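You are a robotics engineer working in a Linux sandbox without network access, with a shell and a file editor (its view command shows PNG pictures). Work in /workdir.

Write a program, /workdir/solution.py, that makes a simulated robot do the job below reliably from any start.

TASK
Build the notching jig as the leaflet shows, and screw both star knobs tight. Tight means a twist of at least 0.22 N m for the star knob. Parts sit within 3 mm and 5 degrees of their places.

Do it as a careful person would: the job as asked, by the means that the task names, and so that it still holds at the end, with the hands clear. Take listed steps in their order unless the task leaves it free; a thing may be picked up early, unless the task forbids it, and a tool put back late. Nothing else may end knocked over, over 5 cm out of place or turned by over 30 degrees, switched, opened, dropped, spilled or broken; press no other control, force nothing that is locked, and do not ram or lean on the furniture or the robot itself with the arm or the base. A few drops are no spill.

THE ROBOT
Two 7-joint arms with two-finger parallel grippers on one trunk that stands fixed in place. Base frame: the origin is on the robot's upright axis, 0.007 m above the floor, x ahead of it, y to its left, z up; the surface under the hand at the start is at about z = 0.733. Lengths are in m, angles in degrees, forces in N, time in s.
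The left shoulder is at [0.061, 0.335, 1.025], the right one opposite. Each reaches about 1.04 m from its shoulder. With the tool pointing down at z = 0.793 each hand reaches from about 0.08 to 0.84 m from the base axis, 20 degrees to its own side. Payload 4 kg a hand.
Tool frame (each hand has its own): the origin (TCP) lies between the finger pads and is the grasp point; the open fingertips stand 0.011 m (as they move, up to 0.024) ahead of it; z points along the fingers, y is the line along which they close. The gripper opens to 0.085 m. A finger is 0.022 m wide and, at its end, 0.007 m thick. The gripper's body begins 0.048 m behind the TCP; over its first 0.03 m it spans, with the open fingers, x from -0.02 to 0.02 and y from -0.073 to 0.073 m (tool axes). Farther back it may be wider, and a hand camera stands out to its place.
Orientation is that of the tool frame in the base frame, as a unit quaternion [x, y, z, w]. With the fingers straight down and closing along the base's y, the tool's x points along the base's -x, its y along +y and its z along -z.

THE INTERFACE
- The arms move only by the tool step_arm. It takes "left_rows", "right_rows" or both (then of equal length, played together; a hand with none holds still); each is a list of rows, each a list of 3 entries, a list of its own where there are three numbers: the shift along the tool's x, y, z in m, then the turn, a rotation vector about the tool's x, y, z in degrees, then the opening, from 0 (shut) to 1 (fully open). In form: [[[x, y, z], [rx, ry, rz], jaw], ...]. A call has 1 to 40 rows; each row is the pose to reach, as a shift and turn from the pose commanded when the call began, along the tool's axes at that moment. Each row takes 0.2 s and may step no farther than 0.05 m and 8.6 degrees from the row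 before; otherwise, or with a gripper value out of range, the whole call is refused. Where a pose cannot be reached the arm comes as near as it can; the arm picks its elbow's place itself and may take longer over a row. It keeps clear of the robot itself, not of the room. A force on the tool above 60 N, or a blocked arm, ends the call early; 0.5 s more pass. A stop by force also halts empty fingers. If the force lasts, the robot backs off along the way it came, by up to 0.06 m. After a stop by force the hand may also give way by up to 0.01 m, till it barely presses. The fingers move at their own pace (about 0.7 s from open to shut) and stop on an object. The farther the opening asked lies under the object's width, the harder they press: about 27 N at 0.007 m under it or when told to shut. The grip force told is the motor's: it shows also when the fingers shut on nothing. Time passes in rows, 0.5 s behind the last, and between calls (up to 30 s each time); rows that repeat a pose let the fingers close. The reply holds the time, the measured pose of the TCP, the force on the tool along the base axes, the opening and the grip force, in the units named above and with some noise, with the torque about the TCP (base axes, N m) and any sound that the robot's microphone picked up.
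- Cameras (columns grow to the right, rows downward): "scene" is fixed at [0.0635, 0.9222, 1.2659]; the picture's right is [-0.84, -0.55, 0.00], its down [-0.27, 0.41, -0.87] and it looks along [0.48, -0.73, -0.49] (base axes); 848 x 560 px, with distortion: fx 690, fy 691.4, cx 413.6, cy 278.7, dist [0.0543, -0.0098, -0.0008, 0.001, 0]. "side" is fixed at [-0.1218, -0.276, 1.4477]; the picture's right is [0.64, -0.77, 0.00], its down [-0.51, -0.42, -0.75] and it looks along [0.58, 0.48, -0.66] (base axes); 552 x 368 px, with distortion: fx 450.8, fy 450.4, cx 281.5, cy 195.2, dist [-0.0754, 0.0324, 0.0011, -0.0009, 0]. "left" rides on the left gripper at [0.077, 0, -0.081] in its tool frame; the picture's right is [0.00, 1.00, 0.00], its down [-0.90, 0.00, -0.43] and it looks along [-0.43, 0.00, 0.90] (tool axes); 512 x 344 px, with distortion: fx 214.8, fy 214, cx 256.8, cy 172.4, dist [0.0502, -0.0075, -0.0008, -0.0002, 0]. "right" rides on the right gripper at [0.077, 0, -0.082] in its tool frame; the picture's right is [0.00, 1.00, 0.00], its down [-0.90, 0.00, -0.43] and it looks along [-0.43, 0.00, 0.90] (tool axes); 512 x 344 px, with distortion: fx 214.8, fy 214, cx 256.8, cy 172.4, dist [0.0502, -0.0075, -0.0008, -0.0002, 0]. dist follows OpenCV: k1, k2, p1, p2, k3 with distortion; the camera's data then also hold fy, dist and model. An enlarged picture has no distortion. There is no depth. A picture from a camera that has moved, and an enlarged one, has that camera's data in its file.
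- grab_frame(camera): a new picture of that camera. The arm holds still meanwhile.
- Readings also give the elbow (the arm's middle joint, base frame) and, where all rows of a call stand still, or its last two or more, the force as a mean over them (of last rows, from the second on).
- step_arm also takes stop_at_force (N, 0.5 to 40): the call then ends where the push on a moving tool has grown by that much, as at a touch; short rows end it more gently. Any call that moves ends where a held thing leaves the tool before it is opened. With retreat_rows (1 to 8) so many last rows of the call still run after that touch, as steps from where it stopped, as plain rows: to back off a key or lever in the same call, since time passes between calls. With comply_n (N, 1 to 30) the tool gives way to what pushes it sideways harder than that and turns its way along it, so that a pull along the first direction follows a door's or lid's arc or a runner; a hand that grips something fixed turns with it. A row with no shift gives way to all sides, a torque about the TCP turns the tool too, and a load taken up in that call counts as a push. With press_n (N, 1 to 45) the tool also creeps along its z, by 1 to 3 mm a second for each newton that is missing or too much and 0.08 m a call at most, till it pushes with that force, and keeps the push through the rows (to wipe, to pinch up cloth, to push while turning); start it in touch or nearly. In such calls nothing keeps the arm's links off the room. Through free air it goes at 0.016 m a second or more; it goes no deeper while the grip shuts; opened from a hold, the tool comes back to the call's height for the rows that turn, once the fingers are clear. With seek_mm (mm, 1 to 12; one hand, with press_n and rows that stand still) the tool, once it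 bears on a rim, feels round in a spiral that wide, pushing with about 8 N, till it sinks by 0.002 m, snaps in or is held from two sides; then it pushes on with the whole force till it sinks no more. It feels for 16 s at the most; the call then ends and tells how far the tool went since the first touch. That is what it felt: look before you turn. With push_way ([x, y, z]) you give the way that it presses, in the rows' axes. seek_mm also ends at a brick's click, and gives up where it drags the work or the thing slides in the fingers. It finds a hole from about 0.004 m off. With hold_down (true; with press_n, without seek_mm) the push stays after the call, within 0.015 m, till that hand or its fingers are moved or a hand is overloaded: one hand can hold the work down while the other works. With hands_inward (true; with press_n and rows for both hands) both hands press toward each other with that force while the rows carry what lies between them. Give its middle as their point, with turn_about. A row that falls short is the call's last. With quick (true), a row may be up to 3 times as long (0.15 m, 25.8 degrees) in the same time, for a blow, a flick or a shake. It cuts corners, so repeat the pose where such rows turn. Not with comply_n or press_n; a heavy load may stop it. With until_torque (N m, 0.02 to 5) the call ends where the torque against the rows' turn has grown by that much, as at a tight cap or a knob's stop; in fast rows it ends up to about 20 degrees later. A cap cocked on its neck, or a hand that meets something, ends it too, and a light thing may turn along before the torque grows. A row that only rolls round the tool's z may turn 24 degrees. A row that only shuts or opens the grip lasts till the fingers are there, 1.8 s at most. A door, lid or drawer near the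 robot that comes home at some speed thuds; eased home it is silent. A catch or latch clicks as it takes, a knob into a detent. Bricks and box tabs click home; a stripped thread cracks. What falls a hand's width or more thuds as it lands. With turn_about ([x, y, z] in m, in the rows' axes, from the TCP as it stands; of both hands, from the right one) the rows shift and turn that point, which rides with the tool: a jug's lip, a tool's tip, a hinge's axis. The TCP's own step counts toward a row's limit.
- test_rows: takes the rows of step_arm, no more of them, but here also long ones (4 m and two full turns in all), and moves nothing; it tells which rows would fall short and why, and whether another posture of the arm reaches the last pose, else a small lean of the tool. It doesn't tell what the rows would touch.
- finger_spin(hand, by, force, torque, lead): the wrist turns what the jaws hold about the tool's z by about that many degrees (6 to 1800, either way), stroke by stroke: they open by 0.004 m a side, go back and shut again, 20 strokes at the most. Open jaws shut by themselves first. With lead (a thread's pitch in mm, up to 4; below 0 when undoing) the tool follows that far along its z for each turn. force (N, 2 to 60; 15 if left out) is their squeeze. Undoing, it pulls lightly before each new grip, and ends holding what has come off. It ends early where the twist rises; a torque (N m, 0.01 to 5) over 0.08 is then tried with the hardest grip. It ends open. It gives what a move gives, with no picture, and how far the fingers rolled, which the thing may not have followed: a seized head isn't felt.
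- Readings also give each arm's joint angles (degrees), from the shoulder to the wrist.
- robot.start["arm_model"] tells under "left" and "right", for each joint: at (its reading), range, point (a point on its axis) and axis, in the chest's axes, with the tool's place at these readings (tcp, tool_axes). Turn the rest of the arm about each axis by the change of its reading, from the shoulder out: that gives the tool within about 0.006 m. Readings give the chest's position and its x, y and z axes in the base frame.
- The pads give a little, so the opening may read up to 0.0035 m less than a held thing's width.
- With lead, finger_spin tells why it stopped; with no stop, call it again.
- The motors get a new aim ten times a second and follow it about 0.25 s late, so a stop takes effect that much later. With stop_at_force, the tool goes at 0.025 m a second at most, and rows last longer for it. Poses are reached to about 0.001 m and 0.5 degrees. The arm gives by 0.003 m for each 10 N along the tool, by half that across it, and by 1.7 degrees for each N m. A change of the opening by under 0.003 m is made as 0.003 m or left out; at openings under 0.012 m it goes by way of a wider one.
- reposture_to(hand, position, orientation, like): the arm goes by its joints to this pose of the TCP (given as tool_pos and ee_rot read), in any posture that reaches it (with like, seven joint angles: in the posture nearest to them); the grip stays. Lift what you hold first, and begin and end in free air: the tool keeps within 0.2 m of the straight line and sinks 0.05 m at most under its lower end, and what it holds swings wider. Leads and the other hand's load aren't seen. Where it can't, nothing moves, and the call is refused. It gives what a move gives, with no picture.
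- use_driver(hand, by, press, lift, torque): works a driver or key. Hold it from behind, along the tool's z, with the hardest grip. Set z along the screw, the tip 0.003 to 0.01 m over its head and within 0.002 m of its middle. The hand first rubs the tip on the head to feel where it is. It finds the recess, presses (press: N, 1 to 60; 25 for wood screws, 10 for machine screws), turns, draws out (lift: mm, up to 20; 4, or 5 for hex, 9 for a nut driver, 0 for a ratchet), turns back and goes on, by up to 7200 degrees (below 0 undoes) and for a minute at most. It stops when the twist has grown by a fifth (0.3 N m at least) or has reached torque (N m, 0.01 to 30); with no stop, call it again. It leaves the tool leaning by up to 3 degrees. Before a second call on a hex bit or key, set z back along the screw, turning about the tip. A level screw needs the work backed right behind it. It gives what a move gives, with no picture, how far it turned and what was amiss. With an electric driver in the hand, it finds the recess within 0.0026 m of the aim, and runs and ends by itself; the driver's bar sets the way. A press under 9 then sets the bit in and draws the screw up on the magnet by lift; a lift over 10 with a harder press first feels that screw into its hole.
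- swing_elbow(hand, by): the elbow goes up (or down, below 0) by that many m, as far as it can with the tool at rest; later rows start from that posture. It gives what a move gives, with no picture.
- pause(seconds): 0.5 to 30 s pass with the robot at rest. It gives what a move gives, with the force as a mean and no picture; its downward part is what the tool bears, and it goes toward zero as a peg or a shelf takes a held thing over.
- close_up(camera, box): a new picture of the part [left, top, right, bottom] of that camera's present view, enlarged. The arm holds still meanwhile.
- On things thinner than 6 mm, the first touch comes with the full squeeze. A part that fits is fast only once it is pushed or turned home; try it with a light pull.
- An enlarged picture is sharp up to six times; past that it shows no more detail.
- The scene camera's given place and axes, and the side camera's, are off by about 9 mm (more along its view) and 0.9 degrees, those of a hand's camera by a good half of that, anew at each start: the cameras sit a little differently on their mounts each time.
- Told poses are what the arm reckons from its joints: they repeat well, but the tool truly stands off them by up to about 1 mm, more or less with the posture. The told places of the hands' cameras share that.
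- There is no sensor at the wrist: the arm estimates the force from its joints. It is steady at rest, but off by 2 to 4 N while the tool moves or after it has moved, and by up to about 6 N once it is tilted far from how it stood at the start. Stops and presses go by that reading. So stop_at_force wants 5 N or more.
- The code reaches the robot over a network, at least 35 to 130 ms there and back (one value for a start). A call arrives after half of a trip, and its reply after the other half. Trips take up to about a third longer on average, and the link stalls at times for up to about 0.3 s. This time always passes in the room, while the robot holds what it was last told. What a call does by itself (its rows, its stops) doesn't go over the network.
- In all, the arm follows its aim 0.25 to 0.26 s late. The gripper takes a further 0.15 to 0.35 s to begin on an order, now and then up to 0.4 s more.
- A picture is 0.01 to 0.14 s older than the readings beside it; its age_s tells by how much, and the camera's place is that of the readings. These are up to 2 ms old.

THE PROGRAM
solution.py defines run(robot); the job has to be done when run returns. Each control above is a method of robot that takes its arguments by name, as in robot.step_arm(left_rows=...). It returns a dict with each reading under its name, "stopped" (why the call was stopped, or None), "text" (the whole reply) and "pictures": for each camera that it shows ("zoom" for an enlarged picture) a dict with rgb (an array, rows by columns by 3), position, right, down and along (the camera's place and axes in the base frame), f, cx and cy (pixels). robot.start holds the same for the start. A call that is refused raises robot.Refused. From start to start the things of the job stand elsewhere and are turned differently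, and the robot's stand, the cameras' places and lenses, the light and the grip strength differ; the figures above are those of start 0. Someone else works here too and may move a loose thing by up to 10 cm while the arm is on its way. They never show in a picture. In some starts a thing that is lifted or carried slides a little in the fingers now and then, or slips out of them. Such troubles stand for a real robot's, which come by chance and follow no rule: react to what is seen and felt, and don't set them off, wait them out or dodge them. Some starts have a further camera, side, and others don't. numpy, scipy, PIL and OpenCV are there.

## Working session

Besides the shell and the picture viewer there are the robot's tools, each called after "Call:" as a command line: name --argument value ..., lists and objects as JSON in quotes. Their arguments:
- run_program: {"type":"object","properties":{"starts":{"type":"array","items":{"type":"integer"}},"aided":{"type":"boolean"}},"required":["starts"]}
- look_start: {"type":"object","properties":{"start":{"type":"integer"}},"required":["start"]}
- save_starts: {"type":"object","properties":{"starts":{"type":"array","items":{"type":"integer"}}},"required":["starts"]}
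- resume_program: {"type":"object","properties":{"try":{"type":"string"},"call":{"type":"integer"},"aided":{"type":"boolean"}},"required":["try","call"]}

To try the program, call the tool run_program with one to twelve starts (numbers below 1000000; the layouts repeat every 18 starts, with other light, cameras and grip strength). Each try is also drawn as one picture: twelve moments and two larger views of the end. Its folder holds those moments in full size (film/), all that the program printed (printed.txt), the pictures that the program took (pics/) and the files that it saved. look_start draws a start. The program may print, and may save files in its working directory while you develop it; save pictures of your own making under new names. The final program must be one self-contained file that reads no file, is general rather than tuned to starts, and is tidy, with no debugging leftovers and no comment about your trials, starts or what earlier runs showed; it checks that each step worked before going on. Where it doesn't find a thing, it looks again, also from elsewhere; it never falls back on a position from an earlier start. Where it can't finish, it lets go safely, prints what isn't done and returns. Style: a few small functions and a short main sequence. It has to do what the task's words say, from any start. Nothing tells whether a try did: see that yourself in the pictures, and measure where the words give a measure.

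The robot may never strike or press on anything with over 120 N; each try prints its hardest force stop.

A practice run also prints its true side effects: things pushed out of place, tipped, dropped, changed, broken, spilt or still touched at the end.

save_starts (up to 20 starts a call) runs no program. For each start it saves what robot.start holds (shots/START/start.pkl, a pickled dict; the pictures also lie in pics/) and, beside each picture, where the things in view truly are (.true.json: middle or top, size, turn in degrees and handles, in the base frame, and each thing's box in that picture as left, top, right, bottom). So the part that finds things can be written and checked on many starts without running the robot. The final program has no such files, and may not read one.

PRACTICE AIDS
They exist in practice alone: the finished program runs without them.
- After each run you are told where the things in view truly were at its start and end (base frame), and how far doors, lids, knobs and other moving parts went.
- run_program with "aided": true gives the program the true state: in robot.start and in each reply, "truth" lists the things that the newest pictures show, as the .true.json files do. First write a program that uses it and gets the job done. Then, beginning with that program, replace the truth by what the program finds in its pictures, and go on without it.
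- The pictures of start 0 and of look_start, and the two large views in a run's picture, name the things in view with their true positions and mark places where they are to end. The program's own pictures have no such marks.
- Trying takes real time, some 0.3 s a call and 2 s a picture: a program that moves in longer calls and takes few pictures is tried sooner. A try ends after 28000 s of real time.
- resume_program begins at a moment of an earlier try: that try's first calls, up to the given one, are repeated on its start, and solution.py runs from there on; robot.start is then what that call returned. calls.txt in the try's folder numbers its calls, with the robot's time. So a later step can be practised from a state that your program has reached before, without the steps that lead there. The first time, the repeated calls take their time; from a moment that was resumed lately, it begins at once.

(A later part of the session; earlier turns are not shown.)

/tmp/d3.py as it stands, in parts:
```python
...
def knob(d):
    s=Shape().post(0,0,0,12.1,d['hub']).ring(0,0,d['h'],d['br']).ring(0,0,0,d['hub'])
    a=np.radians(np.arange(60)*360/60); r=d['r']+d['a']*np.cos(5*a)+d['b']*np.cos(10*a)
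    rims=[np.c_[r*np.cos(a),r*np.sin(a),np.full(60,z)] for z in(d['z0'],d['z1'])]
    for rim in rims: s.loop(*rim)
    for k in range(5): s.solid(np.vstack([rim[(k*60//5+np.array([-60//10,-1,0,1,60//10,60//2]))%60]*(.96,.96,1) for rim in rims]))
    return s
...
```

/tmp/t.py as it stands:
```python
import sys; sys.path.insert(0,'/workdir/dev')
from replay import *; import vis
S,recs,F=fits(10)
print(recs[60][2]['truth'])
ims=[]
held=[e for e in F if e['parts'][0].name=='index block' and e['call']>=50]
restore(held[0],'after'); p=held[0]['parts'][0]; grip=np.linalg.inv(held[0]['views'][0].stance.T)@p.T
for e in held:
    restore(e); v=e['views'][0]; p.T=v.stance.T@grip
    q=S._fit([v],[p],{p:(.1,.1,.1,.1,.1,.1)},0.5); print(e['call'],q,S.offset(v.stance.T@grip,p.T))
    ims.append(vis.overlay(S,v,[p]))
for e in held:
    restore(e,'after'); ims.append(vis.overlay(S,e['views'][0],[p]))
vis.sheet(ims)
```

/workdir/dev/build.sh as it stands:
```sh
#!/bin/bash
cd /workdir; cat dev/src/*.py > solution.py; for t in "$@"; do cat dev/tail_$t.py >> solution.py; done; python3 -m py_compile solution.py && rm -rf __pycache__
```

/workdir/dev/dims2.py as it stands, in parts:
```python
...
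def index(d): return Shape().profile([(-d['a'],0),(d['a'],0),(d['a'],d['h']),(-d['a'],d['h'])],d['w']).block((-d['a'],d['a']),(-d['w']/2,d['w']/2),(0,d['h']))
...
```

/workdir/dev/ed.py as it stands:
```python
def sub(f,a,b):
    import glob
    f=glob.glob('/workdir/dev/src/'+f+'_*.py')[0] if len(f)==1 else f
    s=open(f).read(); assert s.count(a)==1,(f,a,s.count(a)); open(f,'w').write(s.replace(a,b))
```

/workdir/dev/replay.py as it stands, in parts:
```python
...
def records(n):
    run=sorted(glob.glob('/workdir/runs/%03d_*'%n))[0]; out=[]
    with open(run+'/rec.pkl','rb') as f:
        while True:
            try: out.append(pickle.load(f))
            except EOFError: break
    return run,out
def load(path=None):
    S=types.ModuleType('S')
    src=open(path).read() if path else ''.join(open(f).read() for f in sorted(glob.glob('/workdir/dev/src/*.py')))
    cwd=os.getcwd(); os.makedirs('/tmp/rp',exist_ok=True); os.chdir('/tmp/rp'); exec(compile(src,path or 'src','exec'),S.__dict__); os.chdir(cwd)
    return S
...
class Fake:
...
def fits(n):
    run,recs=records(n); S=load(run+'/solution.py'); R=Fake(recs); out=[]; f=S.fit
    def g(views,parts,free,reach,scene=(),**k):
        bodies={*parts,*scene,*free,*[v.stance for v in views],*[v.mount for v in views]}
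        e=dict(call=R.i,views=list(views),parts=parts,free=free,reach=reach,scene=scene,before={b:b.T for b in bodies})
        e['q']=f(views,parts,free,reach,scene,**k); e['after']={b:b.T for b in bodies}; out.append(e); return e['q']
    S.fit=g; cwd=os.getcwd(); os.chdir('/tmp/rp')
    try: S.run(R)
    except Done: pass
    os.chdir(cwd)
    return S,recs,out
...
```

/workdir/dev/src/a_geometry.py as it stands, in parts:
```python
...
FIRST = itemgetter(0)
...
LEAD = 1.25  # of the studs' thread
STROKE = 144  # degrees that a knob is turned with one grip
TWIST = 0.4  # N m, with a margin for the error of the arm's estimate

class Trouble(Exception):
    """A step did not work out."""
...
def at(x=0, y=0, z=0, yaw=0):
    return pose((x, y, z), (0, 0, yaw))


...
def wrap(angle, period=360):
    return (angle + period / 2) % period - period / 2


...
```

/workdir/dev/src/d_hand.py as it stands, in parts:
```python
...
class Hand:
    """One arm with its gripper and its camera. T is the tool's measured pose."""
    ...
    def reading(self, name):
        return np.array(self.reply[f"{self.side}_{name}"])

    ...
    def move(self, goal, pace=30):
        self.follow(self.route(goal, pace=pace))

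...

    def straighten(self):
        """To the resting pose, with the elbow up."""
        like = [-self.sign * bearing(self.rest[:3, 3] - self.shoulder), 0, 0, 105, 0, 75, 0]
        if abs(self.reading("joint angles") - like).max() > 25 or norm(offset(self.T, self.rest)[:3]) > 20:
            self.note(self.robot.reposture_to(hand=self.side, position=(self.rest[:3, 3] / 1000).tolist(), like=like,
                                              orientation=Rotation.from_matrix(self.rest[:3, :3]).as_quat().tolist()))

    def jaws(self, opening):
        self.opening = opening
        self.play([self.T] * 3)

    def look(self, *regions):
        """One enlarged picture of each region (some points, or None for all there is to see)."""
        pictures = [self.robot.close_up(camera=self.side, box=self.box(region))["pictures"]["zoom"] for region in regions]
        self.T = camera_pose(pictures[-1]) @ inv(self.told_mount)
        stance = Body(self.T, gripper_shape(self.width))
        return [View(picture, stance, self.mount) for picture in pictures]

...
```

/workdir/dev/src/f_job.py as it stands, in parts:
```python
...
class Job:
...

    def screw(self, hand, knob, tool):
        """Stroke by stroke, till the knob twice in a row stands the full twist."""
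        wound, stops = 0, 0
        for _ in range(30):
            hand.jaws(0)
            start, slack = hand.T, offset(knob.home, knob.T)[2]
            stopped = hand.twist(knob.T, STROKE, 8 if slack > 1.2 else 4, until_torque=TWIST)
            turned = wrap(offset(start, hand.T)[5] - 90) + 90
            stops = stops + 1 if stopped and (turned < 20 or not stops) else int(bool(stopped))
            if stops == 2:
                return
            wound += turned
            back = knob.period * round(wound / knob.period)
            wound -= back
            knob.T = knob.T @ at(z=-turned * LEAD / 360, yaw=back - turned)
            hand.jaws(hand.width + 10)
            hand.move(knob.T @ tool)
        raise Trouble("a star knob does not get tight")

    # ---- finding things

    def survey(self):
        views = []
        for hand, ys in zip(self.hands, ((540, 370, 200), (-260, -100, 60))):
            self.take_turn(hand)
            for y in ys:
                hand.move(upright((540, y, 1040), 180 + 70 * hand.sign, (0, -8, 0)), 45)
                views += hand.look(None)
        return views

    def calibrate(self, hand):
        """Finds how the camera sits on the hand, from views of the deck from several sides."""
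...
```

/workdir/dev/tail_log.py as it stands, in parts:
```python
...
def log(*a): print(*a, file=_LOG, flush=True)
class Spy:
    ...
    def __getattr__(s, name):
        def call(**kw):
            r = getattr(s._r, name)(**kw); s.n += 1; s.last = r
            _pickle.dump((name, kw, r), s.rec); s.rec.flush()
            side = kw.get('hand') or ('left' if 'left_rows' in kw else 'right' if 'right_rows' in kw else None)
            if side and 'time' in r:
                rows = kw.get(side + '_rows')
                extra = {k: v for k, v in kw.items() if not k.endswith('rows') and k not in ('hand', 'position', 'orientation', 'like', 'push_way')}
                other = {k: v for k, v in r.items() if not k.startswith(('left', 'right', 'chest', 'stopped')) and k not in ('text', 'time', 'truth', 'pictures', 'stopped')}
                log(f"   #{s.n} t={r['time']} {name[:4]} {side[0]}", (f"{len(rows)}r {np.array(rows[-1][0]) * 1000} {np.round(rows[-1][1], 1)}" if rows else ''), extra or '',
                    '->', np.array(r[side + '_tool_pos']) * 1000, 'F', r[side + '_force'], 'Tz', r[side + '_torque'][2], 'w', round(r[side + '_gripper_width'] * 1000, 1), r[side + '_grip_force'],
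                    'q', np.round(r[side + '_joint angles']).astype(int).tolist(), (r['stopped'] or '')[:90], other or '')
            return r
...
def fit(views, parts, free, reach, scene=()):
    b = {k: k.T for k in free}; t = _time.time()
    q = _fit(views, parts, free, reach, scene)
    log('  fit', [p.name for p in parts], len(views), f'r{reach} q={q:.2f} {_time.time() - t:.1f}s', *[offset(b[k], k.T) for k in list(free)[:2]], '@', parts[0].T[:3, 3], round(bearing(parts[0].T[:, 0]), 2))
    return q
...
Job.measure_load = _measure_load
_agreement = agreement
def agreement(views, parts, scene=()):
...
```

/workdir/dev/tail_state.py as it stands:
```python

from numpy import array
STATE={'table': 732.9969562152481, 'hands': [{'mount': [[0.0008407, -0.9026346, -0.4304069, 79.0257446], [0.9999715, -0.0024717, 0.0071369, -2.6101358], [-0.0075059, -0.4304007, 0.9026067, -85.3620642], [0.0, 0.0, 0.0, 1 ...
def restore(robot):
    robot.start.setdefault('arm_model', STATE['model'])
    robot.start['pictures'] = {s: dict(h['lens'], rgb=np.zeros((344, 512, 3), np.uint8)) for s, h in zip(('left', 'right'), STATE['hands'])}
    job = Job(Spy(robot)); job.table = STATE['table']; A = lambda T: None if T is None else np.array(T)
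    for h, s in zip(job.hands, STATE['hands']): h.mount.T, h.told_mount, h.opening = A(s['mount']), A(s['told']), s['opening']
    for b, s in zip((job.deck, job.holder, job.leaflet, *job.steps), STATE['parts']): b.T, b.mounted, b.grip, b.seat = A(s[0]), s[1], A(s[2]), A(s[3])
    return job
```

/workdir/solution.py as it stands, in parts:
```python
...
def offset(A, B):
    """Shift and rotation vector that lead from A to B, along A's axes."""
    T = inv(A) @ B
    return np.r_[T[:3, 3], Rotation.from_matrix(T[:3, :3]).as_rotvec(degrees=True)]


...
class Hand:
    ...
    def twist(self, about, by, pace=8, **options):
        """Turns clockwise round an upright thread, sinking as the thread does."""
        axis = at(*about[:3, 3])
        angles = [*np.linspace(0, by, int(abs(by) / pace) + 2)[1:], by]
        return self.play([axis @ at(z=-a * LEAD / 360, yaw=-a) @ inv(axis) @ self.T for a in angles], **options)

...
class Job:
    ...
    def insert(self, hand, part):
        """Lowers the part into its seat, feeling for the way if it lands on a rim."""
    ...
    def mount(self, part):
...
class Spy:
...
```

```bash
cd /workdir && grep -l finger_spin runs/*/calls.txt; grep -h "fing " runs/*/log.txt | cut -c1-420 | head -20; f=runs/019_start0/log.txt; awk '/^SCREW/{c++} c==2' $f | grep "until_torque" | sed -E "s/ +/ /g; s/\[ /[/g; s/ \]/]/g; s/'//g" | cut -c1-200
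```

```text
runs/014_start0/calls.txt
runs/016_start0/calls.txt
runs/017_start0/calls.txt
runs/018_start0/calls.txt
   #28 t=361.2 fing l  {'by': 360, 'lead': 1.25, 'force': 15} -> [264.5 104.2 832.4] F [2.2, 0.6, 0.0] Tz -0.06 w 54.5 0.0 q [2, 41, -67, 128, 54, 49, 126]  {'fingers rolled': 360.0, 'strokes': 3}
   #30 t=423.0 fing l  {'by': 1080, 'lead': 1.25, 'force': 15, 'torque': 0.3} -> [264.6 105.  830.3] F [2.0, 1.2, -0.2] Tz -0.14 w 54.5 0.0 q [-2, 49, -77, 129, 61, 57, 168]  {'fingers rolled': 770.0, 'strokes': 5}
   #32 t=484.7 fing l  {'by': 1080, 'lead': 1.25, 'force': 15, 'torque': 0.3} -> [264.3 106.  828.9] F [3.6, -1.1, -0.1] Tz -0.14 w 54.5 0.1 q [-2, 49, -77, 129, 62, 56, 167]  {'fingers rolled': 720.0, 'strokes': 5}
   #34 t=534.3 fing l  {'by': 1080, 'lead': 1.25, 'force': 15, 'torque': 0.3} -> [264.3 106.8 829.1] F [1.3, 0.3, 0.5] Tz -0.17 w 54.5 0.0 q [13, 29, -46, 130, 39, 35, 65] the twist at the wrist rose to the torque asked for {'fingers rolled': 271.0, 'strokes': 5}
 #338 t=652.1 step l 20r [0.88 2.02 0.49] [-0.3 0.5 144.] {until_torque: 0.4} -> [331.9 349.3 831.9] F [0.0, 4.7, 3.0] Tz -0.07 w 36.9 27.1 q [-45, 29, -53, 134, 42, 35, 46] 
 #343 t=667.5 step l 20r [1.63 1.39 0.5] [0.5 -0.4 144.] {until_torque: 0.4} -> [332.3 350. 830.6] F [2.8, 2.3, -0.1] Tz -0.14 w 36.9 27.0 q [-44, 29, -52, 134, 42, 35, 46] 
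 #348 t=681.1 step l 20r [0.02 1.57 0.49] [0.1 1. 144.] {until_torque: 0.4} -> [331.5 349.4 831.] F [1.7, 5.2, 3.9] Tz -0.09 w 36.9 27.0 q [-44, 28, -52, 135, 43, 34, 46] 
 #353 t=695.8 step l 20r [3.58 1.99 0.48] [0.8 0.4 144.] {until_torque: 0.4} -> [331.3 350.5 830.5] F [0.8, 3.9, 3.2] Tz -0.14 w 36.9 26.8 q [-44, 29, -52, 134, 43, 35, 46] 
 #358 t=709.9 step l 20r [2.41 2.24 0.48] [0.9 0.2 144.] {until_torque: 0.4} -> [332.2 349.9 829.3] F [1.5, 4.4, -0.3] Tz -0.11 w 36.9 26.4 q [-43, 29, -52, 134, 43, 35, 46] 
 #363 t=723.9 step l 20r [1.78 1.49 0.47] [0.9 1.4 144.] {until_torque: 0.4} -> [332.2 350.6 829.] F [0.7, 6.9, 1.4] Tz -0.08 w 36.9 26.8 q [-43, 28, -51, 135, 43, 34, 46] 
 #368 t=738.5 step l 20r [4.98 -0.09 0.5] [0. -0. 144.] {until_torque: 0.4} -> [332.4 353. 828.9] F [0.1, 5.9, 6.0] Tz -0.19 w 36.9 27.1 q [-44, 29, -51, 134, 42, 34, 47] 
 #373 t=752.7 step l 20r [4.89 0.34 0.49] [0.4 -0.1 144.] {until_torque: 0.4} -> [332.6 352.8 828.1] F [3.4, 5.2, -0.6] Tz -0.12 w 36.9 26.5 q [-43, 28, -50, 134, 42, 34, 48] 
 #378 t=767.1 step l 20r [5. 0.2 0.48] [0.5 0.9 144.] {until_torque: 0.4} -> [330.8 353.1 827.9] F [2.9, 6.9, -0.5] Tz -0.08 w 36.9 26.9 q [-42, 28, -48, 135, 41, 33, 48] 
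 #383 t=781.5 step l 20r [5.61 1.85 0.44] [1.1 0.9 144.] {until_torque: 0.4} -> [331.8 352.1 827.4] F [-3.5, 4.2, 4.4] Tz -0.14 w 36.9 27.1 q [-41, 28, -47, 135, 40, 32, 49] 
 #388 t=799.1 step l 38r [2.27 1.16 0.49] [0.3 0.1 144.] {until_torque: 0.4} -> [332.6 352.1 826.7] F [2.4, 9.4, 3.4] Tz -0.16 w 36.9 26.9 q [-41, 28, -47, 134, 40, 32, 49] 
 #393 t=816.5 step l 38r [5.98 -0.76 0.48] [0.6 0.7 144.] {until_torque: 0.4} -> [332. 354. 826.2] F [3.3, 10.7, 1.5] Tz -0.14 w 36.9 26.3 q [-41, 27, -47, 135, 40, 32, 49] 
 #398 t=834.3 step l 38r [6.99 -0.12 0.47] [0.6 0. 144.] {until_torque: 0.4} -> [332.5 354.1 826.1] F [0.8, 6.8, 3.5] Tz 0.02 w 36.9 26.9 q [-40, 27, -46, 134, 40, 32, 49] 
 #403 t=851.7 step l 38r [4.97 -0.09 0.48] [0.6 0. 144.] {until_torque: 0.4} -> [331.5 354. 825.2] F [4.3, 3.9, 0.0] Tz -0.34 w 36.9 27.1 q [-36, 26, -40, 135, 35, 30, 36] stopped in row 33 (left hand
 #408 t=861.7 step l 38r [0.06 0.2 0.5] [0. -0. 144.] {until_torque: 0.4} -> [329.3 348.3 825.7] F [2.1, 2.5, 3.0] Tz -0.31 w 36.9 26.7 q [-4, 20, 0, 136, 0, 24, -69] stopped in row 2 (left hand): the
```

```bash
cd /workdir && cat > dev/state.py <<'EOF'
"""state.py RUN CALL: writes dev/tail_state.py with restore(robot) -> job as it was after that call."""
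import sys; sys.path.insert(0,'/workdir/dev')
from replay import *
n,call=int(sys.argv[1]),int(sys.argv[2])
run,recs=records(n); S=load(run+'/solution.py'); R=Fake(recs[:call+1]); jobs=[]
init=S.Job.__init__
def i(self,r): init(self,r); jobs.append(self)
S.Job.__init__=i; os.chdir('/tmp/rp')
try: S.run(R)
except Done: pass
job=jobs[0]; L=lambda T: None if T is None else np.round(T,7).tolist()
every=[job.deck,job.holder,job.leaflet,*job.steps,*job.hands,None]
st=dict(table=float(job.table),hands=[dict(mount=L(h.mount.T),told=L(h.told_mount),opening=float(h.opening),load=every.index(h.load),lens={k:v for k,v in h.lens.items() if k!='rgb'}) for h in job.hands],
   model=recs[0][2]['arm_model'], parts=[(L(b.local),every.index(b.carrier),L(b.seat),L(b.source)) for b in every[:-3]])
open('/workdir/dev/tail_state.py','w').write(f'''
from numpy import array
STATE={st!r}
def restore(robot):
    robot.start.setdefault('arm_model', STATE['model'])
    robot.start['pictures'] = {{s: dict(h['lens'], rgb=np.zeros((344, 512, 3), np.uint8)) for s, h in zip(('left', 'right'), STATE['hands'])}}
    job = Job(Spy(robot)); job.table = STATE['table']; A = lambda T: None if T is None else np.array(T)
    every = [job.deck, job.holder, job.leaflet, *job.steps, *job.hands, None]
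    for h, s in zip(job.hands, STATE['hands']): h.mount.T, h.told_mount, h.opening, h.load = A(s['mount']), A(s['told']), s['opening'], every[s['load']]
    for b, s in zip(every, STATE['parts']): b.local, b.carrier, b.seat, b.source = A(s[0]), every[s[1]], A(s[2]), A(s[3])
    return job
''')
EOF
python3 dev/state.py 19 283
cat > dev/tail_x.py <<'EOF'

def run(robot):
    job = restore(robot); hand = job.hands[1]; knob = job.knobs[0]
    hand.twist(knob.T, 30)
    T0 = hand.T
    for k in range(36):
        st = hand.twist(knob.T, 4, 2)
        r = hand.reply
        snd = r['text'][r['text'].find('sound'):][:60].replace('\n', ' ') if 'sound' in r['text'] else ''
        print(round(offset(T0, hand.T)[5], 1), r['right_torque'][2], round(hand.width, 1), r['right_grip_force'], r['right_force'][:2], r['left_force'][:2], st or '', snd)
EOF
dev/build.sh log state x
```

```text
(no output)
```

Call:
resume_program --try "019_start0" --call 283 --aided true

```text
start 0: the program ran to its end; ended at 610 s after 37 calls; force stops 0; side effects: index deck is still touched; index knob0 is still touched; picture: runs/020_start0/film.png
truly, at the start (base frame, m): jig deck middle [0.354, 0.213, 0.77], turned 75.0 degrees; low bridge middle [0.515, 0.539, 0.752], turned -180.0 degrees; dark index block middle [0.508, 0.151, 0.742], turned -172.0 degrees; notched fence middle [0.496, 0.426, 0.764], turned 6.0 degrees; stop block middle [0.562, 0.303, 0.757], turned -140.0 degrees; washer middle [0.553, -0.045, 0.759], turned -109.0 degrees; washer middle [0.535, -0.096, 0.759], turned -109.0 degrees; star knob middle [0.372, -0.166, 0.746], turned -116.0 degrees; star knob middle [0.555, 0.103, 0.746], turned -34.0 degrees; dark wedge middle [0.394, 0.671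, 0.777], turned -96.0 degrees; dark wedge middle [0.4, 0.731, 0.777], turned -96.0 degrees; wedge holder middle [0.397, 0.701, 0.748], turned -96.0 degrees; washer holder middle [0.536, -0.094, 0.748], turned -109.0 degrees; leaflet middle [0.778, 0.223, 0.866], turned -92.0 degrees
truly, at the end (base frame, m): jig deck middle [0.353, 0.215, 0.77], turned 74.0 degrees; low bridge middle [0.515, 0.539, 0.752], turned -180.0 degrees; dark index block middle [0.321, 0.279, 0.756], turned 73.0 degrees; notched fence middle [0.297, 0.231, 0.784], turned 73.0 degrees; stop block middle [0.562, 0.303, 0.757], turned -140.0 degrees; washer middle [0.262, 0.112, 0.797], turned -61.0 degrees; washer middle [0.332, 0.351, 0.797], turned 72.0 degrees; star knob middle [0.262, 0.11, 0.811], turned -69.0 degrees; star knob middle [0.555, 0.103, 0.746], turned -34.0 degrees; dark wedge middle [0.394, 0.671, 0.777], turned -96.0 degrees; leaflet middle [0.778, 0.223, 0.866], turned -92.0 degrees; washer holder middle [0.536, -0.094, 0.748], turned -109.0 degrees; wedge holder middle [0.397, 0.701, 0.748], turned -96.0 degrees; dark wedge middle [0.4, 0.731, 0.777], turned -96.0 degrees
3.9 -0.2 36.9 26.9 [-2.1, 0.2] [-2.8, 0.2]  
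7.8 -0.19 36.9 27.0 [-4.5, 0.2] [-2.9, 0.3]  
11.7 -0.11 36.9 26.4 [-3.0, 0.8] [-2.8, 0.3]  
16.0 -0.09 36.9 27.4 [-2.6, -0.2] [-2.9, 0.2]  
20.0 -0.31 36.9 26.9 [-3.7, 1.7] [-2.7, 0.2]  
23.7 -0.36 36.9 26.6 [-4.8, -1.8] [-2.7, 0.2]  
27.8 -0.35 36.9 26.3 [-4.1, -0.6] [-2.4, 0.3]  
31.5 -0.16 36.9 26.5 [-3.5, -0.3] [-2.5, 0.4]  
35.4 0.07 37.2 26.8 [-3.3, 0.0] [-2.5, 0.5]  
39.2 0.24 37.2 27.1 [-4.2, 0.3] [-1.6, 0.1]  
43.1 -0.06 37.2 27.3 [-4.7, 1.9] [-1.2, 0.0]  
46.8 0.32 37.2 26.4 [-2.9, 3.6] [-1.4, 0.0]  
50.9 0.31 37.6 25.9 [-2.0, 1.0] [-1.4, 0.2]  
55.0 0.01 38.0 26.8 [-2.6, 0.0] [-1.2, 0.2]  
59.2 0.14 38.0 26.8 [-4.1, 1.9] [-1.2, 0.2]  
63.2 0.17 38.0 27.0 [-3.1, 1.9] [-1.4, 0.2]  
67.1 0.04 38.0 26.7 [-3.5, 0.5] [-1.2, 0.1]  
71.2 -0.09 38.0 27.0 [-1.1, 1.1] [-1.0, 0.0]  
75.4 -0.13 37.6 26.4 [-1.0, 0.5] [-1.0, 0.1]  
79.6 -0.11 37.2 26.7 [-0.7, 2.0] [-1.0, 0.1]  
83.0 0.32 37.2 26.8 [-2.9, 0.4] [-1.1, 0.3]  
86.7 0.29 37.6 27.1 [-3.9, 1.2] [-1.0, 0.3]  
90.9 0.16 38.0 27.1 [-2.6, 3.0] [-0.9, 0.0]  
94.8 0.36 38.0 27.1 [-4.2, 4.4] [-1.1, 0.1]  
99.0 0.21 38.0 27.2 [-4.7, 3.4] [-1.1, 0.1]  
103.2 -0.01 38.0 26.6 [0.4, 3.7] [-1.1, 0.0]  
107.0 -0.07 38.0 27.1 [-1.4, 4.1] [-1.1, 0.2]  
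111.3 -0.22 37.6 27.1 [-3.5, 3.5] [-1.1, 0.1]  
115.7 -0.14 37.2 26.4 [-3.7, 8.9] [-1.2, -0.3]  
119.4 0.27 36.9 27.1 [-4.5, 3.0] [-1.3, -0.3]  
122.8 0.28 37.2 26.9 [-1.6, 3.9] [-1.0, 0.0]  
126.7 0.37 37.6 26.5 [-2.6, 5.6] [-1.0, 0.1]  
131.1 0.36 38.0 26.5 [-2.6, 1.2] [-0.9, 0.2]  
135.0 0.26 38.0 27.2 [-2.9, 3.1] [-0.9, 0.3]  
138.8 0.33 38.0 26.9 [-5.3, 0.9] [-0.7, 0.4]  
143.4 0.33 38.0 26.8 [-3.6, -1.0] [-0.4, 0.5]
```

```bash
cd /workdir && python3 - <<'EOF'
import sys; sys.path.insert(0,'dev')
from replay import *
run,recs=records(20)
keys=set()
for n,kw,r in recs[1:]: keys|=set(r)
print(keys); print(recs[15][2]['text'])
print([ (i,[(t['yaw'],t['foot_top_z']) for t in r.get('truth',[]) if t['name']=='star knob']) for i,(n,kw,r) in enumerate(recs)][::3])
run,recs=records(19)
keys=set()
for n,kw,r in recs[1:]: keys|=set(r)
print(keys)
for i,(n,kw,r) in enumerate(recs):
    for k in r:
        if 'sound' in k or 'heard' in k: print(i,k,r[k])
for i in (300,320,460,470): print(i,[t for t in recs[i][2].get('truth',[]) if t['name']=='star knob'])
EOF
```

```text
{'text', 'right_tool_pos', 'right_elbow', 'time', 'left_gripper_width', 'left_tool_pos', 'truth', 'left_elbow', 'right_joint angles', 'pictures', 'left_still pressing with', 'left_grip_force', 'left_ee_rot', 'stopped', 'right_grip_force', 'left_force', "right joints allow a turn about the tool's z of", 'chest position', 'left_torque', 'right_force', 'left_joint angles', 'right_gripper_width', 'right_ee_rot', 'chest axes', 'right_torque'}
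time: 579.1
left_tool_pos: [0.439, 0.3277, 0.7788]
left_ee_rot: [0.992, 0.0, -0.128, 0.0]
left_force: [-1.2, 0.2, 19.0]
left_still pressing with: 20
left_torque: [-0.08, 0.14, -0.19]
left_gripper_width: 0.0
left_grip_force: 17.2
left_joint angles: [-12.5, 44.0, -19.2, 103.3, 16.0, 50.5, -15.2]
left_elbow: [0.342, 0.398, 1.329]
right_tool_pos: [0.2645, 0.1088, 0.8258]
right_ee_rot: [0.898, 0.44, -0.001, -0.001]
right_force: [-2.6, 0.0, 1.3]
right_torque: [-0.18, -0.19, 0.01]
right_gripper_width: 0.038
right_grip_force: 26.8
right_joint angles: [57.4, 39.0, -11.5, 96.1, 9.9, 45.9, -21.2]
right_elbow: [0.207, -0.1111, 1.353]
right joints allow a turn about the tool's z of: [190.0, -240.0]
chest position: [-0.0002, -0.0001, 1.0247]
chest axes: [[1.0, 0.0, 0.0003], [0.0, 1.0, 0.0002], [-0.0003, -0.0002, 1.0]]
[(0, [(11.0, [0.798, 0.823]), (-34.0, [0.733, 0.758])]), (3, [(-26.0, [0.798, 0.823]), (-34.0, [0.733, 0.758])]), (6, [(-38.0, [0.798, 0.823]), (-34.0, [0.733, 0.758])]), (9, [(-49.0, [0.798, 0.823]), (-34.0, [0.733, 0.758])]), (12, [(-59.0, [0.798, 0.823]), (-34.0, [0.733, 0.758])]), (15, [(-63.0, [0.799, 0.824]), (-34.0, [0.733, 0.758])]), (18, [(-63.0, [0.798, 0.823]), (-34.0, [0.733, 0.758])]), (21, [(-64.0, [0.798, 0.823]), (-34.0, [0.733, 0.758])]), (24, [(-65.0, [0.798, 0.823]), (-34.0, [0.733, 0.758])]), (27, [(-66.0, [0.798, 0.823]), (-34.0, [0.733, 0.758])]), (30, [(-66.0, [0.798, 0.823]), (-34.0, [0.733, 0.758])]), (33, [(-67.0, [0.798, 0.823]), (-34.0, [0.733, 0.758])]), (36, [(-68.0, [0.798, 0.823]), (-34.0, [0.733, 0.758])])]
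{'1.31 times; it has an f, cx and cy of its own', '4.66 times; it has an f, cx and cy of its own', '1.48 times; it has an f, cx and cy of its own', '3.43 times; it has an f, cx and cy of its own', '2.64 times; it has an f, cx and cy of its own', 'right_elbow', '5.96 times; it has an f, cx and cy of its own', '2.68 times; it has an f, cx and cy of its own', '4.93 times; it has an f, cx and cy of its own', '2.81 times; it has an f, cx and cy of its own', 'left_gripper_width', 'stopped in row 12 (left hand)', 'stopped in row 8 (left hand)', '1.03 times; it has an f, cx and cy of its own', '1.25 times; it has an f, cx and cy of its own', '5.95 times; it has an f, cx and cy of its own', 'left_tool_pos', 'right_mean force', '1.27 times; it has an f, cx and cy of its own', '3.69 times; it has an f, cx and cy of its own', '2.51 times; it has an f, cx and cy of its own', '1.07 times; it has an f, cx and cy of its own', '4.67 times; it has an f, cx and cy of its own', 'left_force', 'right_still pressing with', 'stopped in row 2 (left hand)', '3.84 times; it has an f, cx and cy of its own', '2.62 times; it has an f, cx and cy of its own', '1.44 times; it has an f, cx and cy of its own', '5.97 times; it has an f, cx and cy of its own', '3.00 times; it has an f, cx and cy of its own', 'right_torque', '1.45 times; it has an f, cx and cy of its own', '4.09 times; it has an f, cx and cy of its own', 'text', 'right_tool_pos', '3.50 times; it has an f, cx and cy of its own', 'stopped in row 6 (left hand)', "left joints allow a turn about the tool's z of", '1.74 times; it has an f, cx and cy of its own', 'time', '4.26 times; it has an f, cx and cy of its own', 'the left tool went since the first touch', '1.51 times; it has an f, cx and cy of its own', '4.84 times; it has an f, cx and cy of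 its own', 'stopped in row 10 (right hand)', 'truth', 'left_elbow', '1.55 times; it has an f, cx and cy of its own', 'right_joint angles', 'pictures', 'left_still pressing with', 'left_grip_force', 'left_ee_rot', 'stopped', 'stopped in row 16 (right hand)', 'stopped in row 33 (left hand)', '4.59 times; it has an f, cx and cy of its own', '5.46 times; it has an f, cx and cy of its own', 'right_grip_force', "right joints allow a turn about the tool's z of", '4.11 times; it has an f, cx and cy of its own', 'chest position', 'left_torque', 'stopped in row 27 (left hand)', '3.46 times; it has an f, cx and cy of its own', '3.21 times; it has an f, cx and cy of its own', 'right_force', '1.33 times; it has an f, cx and cy of its own', 'stopped in row 15 (right hand)', 'left_joint angles', 'right_gripper_width', '4.80 times; it has an f, cx and cy of its own', 'right_ee_rot', '4.08 times; it has an f, cx and cy of its own', '4.01 times; it has an f, cx and cy of its own', '2.56 times; it has an f, cx and cy of its own', '4.76 times; it has an f, cx and cy of its own', 'left_mean force', '1.05 times; it has an f, cx and cy of its own', 'chest axes', '4.06 times; it has an f, cx and cy of its own', '3.01 times; it has an f, cx and cy of its own', '6.04 times; it has an f, cx and cy of its own', '1.26 times; it has an f, cx and cy of its own', '3.22 times; it has an f, cx and cy of its own', 'stopped in row 3 (right hand)', '2.83 times; it has an f, cx and cy of its own', '1.46 times; it has an f, cx and cy of its own', '4.86 times; it has an f, cx and cy of its own'}
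300 [{'name': 'star knob', 'centre': [0.267, 0.106, 0.811], 'size': [0.037, 0.038, 0.025], 'yaw': -52.0, 'tilt': 0, 'foot_top_z': [0.798, 0.823]}, {'name': 'star knob', 'centre': [0.555, 0.104, 0.746], 'size': [0.037, 0.038, 0.025], 'yaw': -34.0, 'tilt': 1, 'foot_top_z': [0.733, 0.759]}]
320 [{'name': 'star knob', 'centre': [0.267, 0.106, 0.811], 'size': [0.037, 0.038, 0.025], 'yaw': -51.0, 'tilt': 0, 'foot_top_z': [0.798, 0.823]}, {'name': 'star knob', 'centre': [0.331, 0.347, 0.818], 'size': [0.037, 0.038, 0.025], 'yaw': -69.0, 'tilt': 0, 'foot_top_z': [0.805, 0.83]}]
460 [{'name': 'star knob', 'centre': [0.27, 0.107, 0.811], 'size': [0.037, 0.038, 0.025], 'yaw': -49.0, 'tilt': 0, 'foot_top_z': [0.798, 0.823]}, {'name': 'star knob', 'centre': [0.325, 0.354, 0.811], 'size': [0.037, 0.038, 0.025], 'yaw': 94.0, 'tilt': 0, 'foot_top_z': [0.798, 0.823]}]
470 [{'name': 'star knob', 'centre': [0.27, 0.107, 0.811], 'size': [0.037, 0.038, 0.025], 'yaw': -49.0, 'tilt': 0, 'foot_top_z': [0.798, 0.823]}, {'name': 'star knob', 'centre': [0.325, 0.354, 0.811], 'size': [0.037, 0.038, 0.025], 'yaw': 94.0, 'tilt': 0, 'foot_top_z': [0.798, 0.823]}]
```

```bash
cd /workdir
python3 - <<'EOF'
import sys,re; sys.path.insert(0,'dev')
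from ed import sub
s=open('dev/src/f_job.py').read()
a=s.index('    def screw('); b=s.index('    # ---- finding things')
s=s[:a]+'''    def screw(self, hand, knob, tool):
        """Stroke by stroke, till the knob is down on its washer and has taken the twist."""
        wound = 0
        for stroke in range(30):
            hand.jaws(0)
            start = hand.T
            stopped = hand.twist(knob.T, STROKE, until_torque=TIGHT + 0.16)
            seated = stopped and offset(knob.home, knob.T)[2] < 2.5
            twist = hand.mean_twist(knob.T, 4) if seated else 0
            hand.jaws(hand.width + 10)
            if seated and twist - hand.mean_twist(knob.T, -4) > TIGHT:
                return
            turned = wrap(offset(start, hand.T)[5] - 90) + 90
            back = knob.period * round((wound + turned) / knob.period)
            wound += turned - back
            knob.T = knob.T @ at(z=-turned * LEAD / 360, yaw=back - turned)
            hand.move(knob.T @ tool)
            if stroke % 2 or stopped:
                self.measure_knob(hand, knob)
                hand.move(knob.T @ tool)
        raise Trouble("a star knob does not get tight")

    def measure_knob(self, hand, knob):
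        """Finds the knob between the open fingers, however far it has followed them."""
        views, guess, options = hand.look(knob.corners), knob.T, []
        for yaw in (0, 24, -24):
            knob.T = guess @ at(yaw=yaw)
            options.append((fit(views, [knob], {knob: (3, 3, 1, 0.05, 0.05, 15)}, 3, self.scene) - abs(yaw) / 500, knob.T))
        knob.T = max(options, key=FIRST)[1]

'''+s[b:]
open('dev/src/f_job.py','w').write(s)
sub('a','''TWIST = 0.4  # N m, with a margin for the error of the arm's estimate''','''TIGHT = 0.22  # N m''')
sub('d','''    def straighten(self):''','''    def mean_twist(self, about, step):
        """Turns on in six small steps. The arm's estimate of the twist scatters, so it is averaged."""
        readings = []
        for _ in range(6):
            self.twist(about, step, 2)
            readings.append(self.reading("torque")[2])
        return np.mean(readings)

    def straighten(self):''')
sub('dev/tail_log.py','''_agreement = agreement''','''_mt = Hand.mean_twist
def _mean_twist(self, about, step):
    v = _mt(self, about, step)
    if step > 0: self.felt = v
    else: log('  TWIST', round(self.felt - v, 2)); print('TW', round(self.felt - v, 2), end='; ')
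    return v
Hand.mean_twist = _mean_twist
_agreement = agreement''')
sub('dev/tail_log.py','''            side = kw.get('hand')''','''            for k in r:
                if 'sound' in k or 'heard' in k or 'microph' in k: log('  SOUND', k, r[k]); print('SOUND', r[k], s.n)
            side = kw.get('hand')''')
EOF
dev/build.sh log aided
```

```text
(no output)
```

Call:
run_program --starts '[1,2,3,4,5,6]' --aided true

```text
start 1: the program ran to its end; ended at 960 s after 524 calls; force stops 0; side effects: none; picture: runs/021_start1/film.png
truly, at the start (base frame, m): jig deck middle [0.45, 0.132, 0.78], turned -179.0 degrees; low bridge middle [0.5, 0.368, 0.763], turned -11.0 degrees; dark index block middle [0.343, -0.231, 0.753], turned 113.0 degrees; notched fence middle [0.45, 0.288, 0.775], turned -9.0 degrees; stop block middle [0.541, 0.001, 0.768], turned 167.0 degrees; washer middle [0.637, -0.132, 0.769], turned -121.0 degrees; washer middle [0.609, -0.178, 0.769], turned -121.0 degrees; star knob middle [0.342, -0.078, 0.756], turned 60.0 degrees; star knob middle [0.468, -0.044, 0.756], turned -131.0 degrees; washer holder middle [0.61, -0.176, 0.758], turned -121.0 degrees
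truly, at the end (base frame, m): jig deck middle [0.453, 0.132, 0.78], turned -180.0 degrees; low bridge middle [0.452, 0.202, 0.783], turned 0.0 degrees; dark index block middle [0.401, 0.084, 0.767], turned 1.0 degrees; notched fence middle [0.454, 0.074, 0.795], turned -179.0 degrees; stop block middle [0.522, 0.075, 0.792], turned 90.0 degrees; washer middle [0.579, 0.075, 0.807], turned -115.0 degrees; washer middle [0.329, 0.073, 0.807], turned -114.0 degrees; star knob middle [0.577, 0.075, 0.821], turned -180.0 degrees; star knob middle [0.329, 0.073, 0.821], turned -38.0 degrees; dark wedge middle [0.399, 0.551, 0.788], turned -91.0 degrees; dark wedge middle [0.4, 0.611, 0.788], turned -91.0 degrees; wedge holder middle [0.4, 0.581, 0.759], turned -91.0 degrees
SLID fence [ 0.27 -0.07 -9.45 -0.02  0.07 -0.19] 76
TW 0.51; TW 0.47; SLID stop block [ 0.04  0.39  1.22 -0.13  0.01  0.45] 452
T the left hand's move ended early (stopped in row 8 (left hand): the held thing left the tool; the commanded pose is now the measured one) 476

start 2: the program ran to its end; ended at 999 s after 536 calls; force stops 0; side effects: none; picture: runs/021_start2/film.png
truly, at the start (base frame, m): jig deck middle [0.635, 0.183, 0.786], turned -147.0 degrees; low bridge middle [0.634, 0.541, 0.769], turned -166.0 degrees; dark index block middle [0.475, -0.192, 0.759], turned 6.0 degrees; notched fence middle [0.658, 0.407, 0.781], turned 1.0 degrees; stop block middle [0.664, -0.136, 0.774], turned -137.0 degrees; washer middle [0.794, -0.001, 0.775], turned -97.0 degrees; washer middle [0.788, -0.054, 0.775], turned -97.0 degrees; star knob middle [0.602, -0.008, 0.762], turned 165.0 degrees; star knob middle [0.503, -0.128, 0.762], turned 83.0 degrees; washer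 holder middle [0.788, -0.052, 0.764], turned -97.0 degrees
truly, at the end (base frame, m): jig deck middle [0.596, 0.184, 0.786], turned -148.0 degrees; low bridge middle [0.559, 0.244, 0.789], turned -149.0 degrees; dark index block middle [0.577, 0.116, 0.773], turned 32.0 degrees; notched fence middle [0.626, 0.134, 0.801], turned -148.0 degrees; stop block middle [0.684, 0.17, 0.798], turned -59.0 degrees; washer middle [0.733, 0.199, 0.813], turned -44.0 degrees; washer middle [0.519, 0.069, 0.813], turned -82.0 degrees; star knob middle [0.733, 0.199, 0.827], turned -67.0 degrees; star knob middle [0.518, 0.07, 0.827], turned 148.0 degrees; dark wedge middle [0.467, 0.65, 0.794], turned -85.0 degrees; dark wedge middle [0.462, 0.71, 0.794], turned -85.0 degrees; wedge holder middle [0.464, 0.68, 0.765], turned -85.0 degrees
SLID washer [-3.74  0.02  0.   -0.09  6.43 -0.01] 106
T the star knob is not where it was expected 167
TW 0.49; TW 0.59; SLID stop block [ 0.01  0.71 -2.49  1.91  0.04 -0.18] 491
SLID bridge [ 0.18 -0.01 -4.39  0.06  0.01 -0.21] 520

start 3: the program ran to its end; ended at 971 s after 525 calls; force stops 0; side effects: none; picture: runs/021_start3/film.png
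truly, at the start (base frame, m): jig deck middle [0.581, 0.142, 0.767], turned -174.0 degrees; low bridge middle [0.612, 0.507, 0.75], turned -178.0 degrees; dark index block middle [0.492, 0.006, 0.74], turned 26.0 degrees; notched fence middle [0.782, 0.202, 0.762], turned -90.0 degrees; stop block middle [0.709, -0.047, 0.755], turned -82.0 degrees; washer middle [0.623, -0.115, 0.756], turned -85.0 degrees; washer middle [0.627, -0.169, 0.756], turned -85.0 degrees; star knob middle [0.473, -0.169, 0.743], turned -115.0 degrees; star knob middle [0.771, -0.121, 0.743], turned -45.0 degrees; washer holder middle [0.627, -0.167, 0.745], turned -85.0 degrees
truly, at the end (base frame, m): jig deck middle [0.585, 0.14, 0.767], turned -176.0 degrees; low bridge middle [0.581, 0.21, 0.77], turned -176.0 degrees; dark index block middle [0.536, 0.089, 0.754], turned 4.0 degrees; notched fence middle [0.589, 0.082, 0.782], turned -176.0 degrees; stop block middle [0.657, 0.087, 0.779], turned -86.0 degrees; washer middle [0.714, 0.09, 0.794], turned -35.0 degrees; washer middle [0.464, 0.074, 0.794], turned -105.0 degrees; star knob middle [0.715, 0.09, 0.808], turned -20.0 degrees; star knob middle [0.463, 0.076, 0.808], turned 123.0 degrees; dark wedge middle [0.52, 0.612, 0.775], turned -90.0 degrees; dark wedge middle [0.52, 0.672, 0.775], turned -90.0 degrees; wedge holder middle [0.52, 0.642, 0.746], turned -90.0 degrees
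SLID star knob [-0.16  1.8  -0.09  1.02  0.41 -0.46] 164
TW 0.52; TW 0.44;

start 4: the program ran to its end; ended at 912 s after 498 calls; force stops 0; side effects: none; picture: runs/021_start4/film.png
truly, at the start (base frame, m): jig deck middle [0.475, 0.055, 0.782], turned -90.0 degrees; low bridge middle [0.607, 0.413, 0.765], turned 175.0 degrees; dark index block middle [0.424, -0.177, 0.755], turned -87.0 degrees; notched fence middle [0.506, 0.258, 0.777], turned 179.0 degrees; stop block middle [0.333, -0.029, 0.77], turned -69.0 degrees; washer middle [0.507, -0.187, 0.771], turned -92.0 degrees; washer middle [0.505, -0.241, 0.771], turned -92.0 degrees; star knob middle [0.336, -0.239, 0.758], turned -128.0 degrees; star knob middle [0.619, -0.332, 0.758], turned 76.0 degrees; washer holder middle [0.505, -0.239, 0.76], turned -92.0 degrees; leaflet middle [0.775, -0.057, 0.879], turned -74.0 degrees
truly, at the end (base frame, m): jig deck middle [0.477, 0.055, 0.782], turned -91.0 degrees; low bridge middle [0.407, 0.056, 0.785], turned 89.0 degrees; dark index block middle [0.524, 0.002, 0.769], turned -91.0 degrees; notched fence middle [0.535, 0.054, 0.797], turned -91.0 degrees; stop block middle [0.537, 0.122, 0.794], turned -1.0 degrees; washer middle [0.537, 0.179, 0.809], turned -132.0 degrees; washer middle [0.534, -0.071, 0.809], turned 7.0 degrees; star knob middle [0.539, 0.178, 0.823], turned -19.0 degrees; star knob middle [0.532, -0.072, 0.823], turned -163.0 degrees; dark wedge middle [0.38, 0.515, 0.79], turned -90.0 degrees; wedge holder middle [0.38, 0.545, 0.761], turned -90.0 degrees; washer holder middle [0.505, -0.239, 0.76], turned -92.0 degrees
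TW 0.63; TW 0.6; SLID bridge [ 0.62 -0.07 -3.28 -0.15 -0.24  0.06] 483

start 5: the program ran to its end; ended at 992 s after 533 calls; force stops 0; side effects: none; picture: runs/021_start5/film.png
truly, at the start (base frame, m): jig deck middle [0.673, 0.183, 0.778], turned -105.0 degrees; low bridge middle [0.618, 0.527, 0.761], turned -162.0 degrees; dark index block middle [0.537, -0.044, 0.751], turned 24.0 degrees; notched fence middle [0.669, 0.392, 0.773], turned 3.0 degrees; stop block middle [0.564, -0.223, 0.766], turned -139.0 degrees; washer middle [0.774, -0.047, 0.767], turned -97.0 degrees; washer middle [0.767, -0.1, 0.767], turned -97.0 degrees; star knob middle [0.48, 0.261, 0.754], turned -19.0 degrees; star knob middle [0.549, -0.137, 0.754], turned -81.0 degrees; washer holder middle [0.768, -0.098, 0.756], turned -97.0 degrees
truly, at the end (base frame, m): jig deck middle [0.636, 0.168, 0.778], turned -110.0 degrees; low bridge middle [0.57, 0.192, 0.781], turned -110.0 degrees; dark index block middle [0.664, 0.103, 0.765], turned 70.0 degrees; notched fence middle [0.69, 0.148, 0.793], turned -110.0 degrees; stop block middle [0.713, 0.212, 0.79], turned -20.0 degrees; washer middle [0.733, 0.266, 0.805], turned -12.0 degrees; washer middle [0.649, 0.03, 0.805], turned -53.0 degrees; star knob middle [0.734, 0.267, 0.819], turned 45.0 degrees; star knob middle [0.65, 0.031, 0.819], turned 44.0 degrees; dark wedge middle [0.506, 0.63, 0.786], turned -84.0 degrees; dark wedge middle [0.5, 0.69, 0.786], turned -84.0 degrees; wedge holder middle [0.503, 0.66, 0.757], turned -84.0 degrees
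SLID fence [-0.72 -0.03 -0.21 -0.03  0.06 -0.03] 81
TW 0.46; TW 0.45; SLID stop block [ -0.07  -5.56   3.34 -10.64   0.09  -0.07] 477
SLID stop block [ 0.   -1.61 -0.5  -3.58  0.09 -0.27] 481

start 6: the program ran to its end; ended at 932 s after 496 calls; force stops 0; side effects: none; picture: runs/021_start6/film.png
truly, at the start (base frame, m): jig deck middle [0.414, 0.248, 0.769], turned -86.0 degrees; low bridge middle [0.457, 0.623, 0.751], turned 7.0 degrees; dark index block middle [0.238, 0.235, 0.741], turned 120.0 degrees; notched fence middle [0.367, 0.494, 0.763], turned 21.0 degrees; stop block middle [0.457, -0.029, 0.756], turned -154.0 degrees; washer middle [0.547, 0.037, 0.758], turned -67.0 degrees; washer middle [0.568, -0.013, 0.758], turned -67.0 degrees; star knob middle [0.366, 0.028, 0.745], turned 48.0 degrees; star knob middle [0.387, -0.045, 0.745], turned -44.0 degrees; washer holder middle [0.567, -0.011, 0.747], turned -67.0 degrees; leaflet middle [0.758, 0.288, 0.865], turned -84.0 degrees
truly, at the end (base frame, m): jig deck middle [0.416, 0.251, 0.769], turned -86.0 degrees; low bridge middle [0.346, 0.246, 0.771], turned -86.0 degrees; dark index block middle [0.467, 0.203, 0.755], turned 94.0 degrees; notched fence middle [0.474, 0.255, 0.783], turned -86.0 degrees; stop block middle [0.469, 0.323, 0.78], turned -176.0 degrees; washer middle [0.464, 0.38, 0.796], turned 44.0 degrees; washer middle [0.483, 0.131, 0.796], turned -12.0 degrees; star knob middle [0.463, 0.379, 0.81], turned -148.0 degrees; star knob middle [0.484, 0.132, 0.81], turned 68.0 degrees; dark wedge middle [0.284, 0.7, 0.776], turned -86.0 degrees; dark wedge middle [0.28, 0.759, 0.776], turned -86.0 degrees; wedge holder middle [0.282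, 0.73, 0.747], turned -86.0 degrees
SLID washer [-0.14  0.    2.2   0.12  0.06 -0.  ] 141
TW 0.4; TW 0.42; SLID bridge [ 0.52  0.02 -9.78 -0.04 -1.04 -0.03] 479
```

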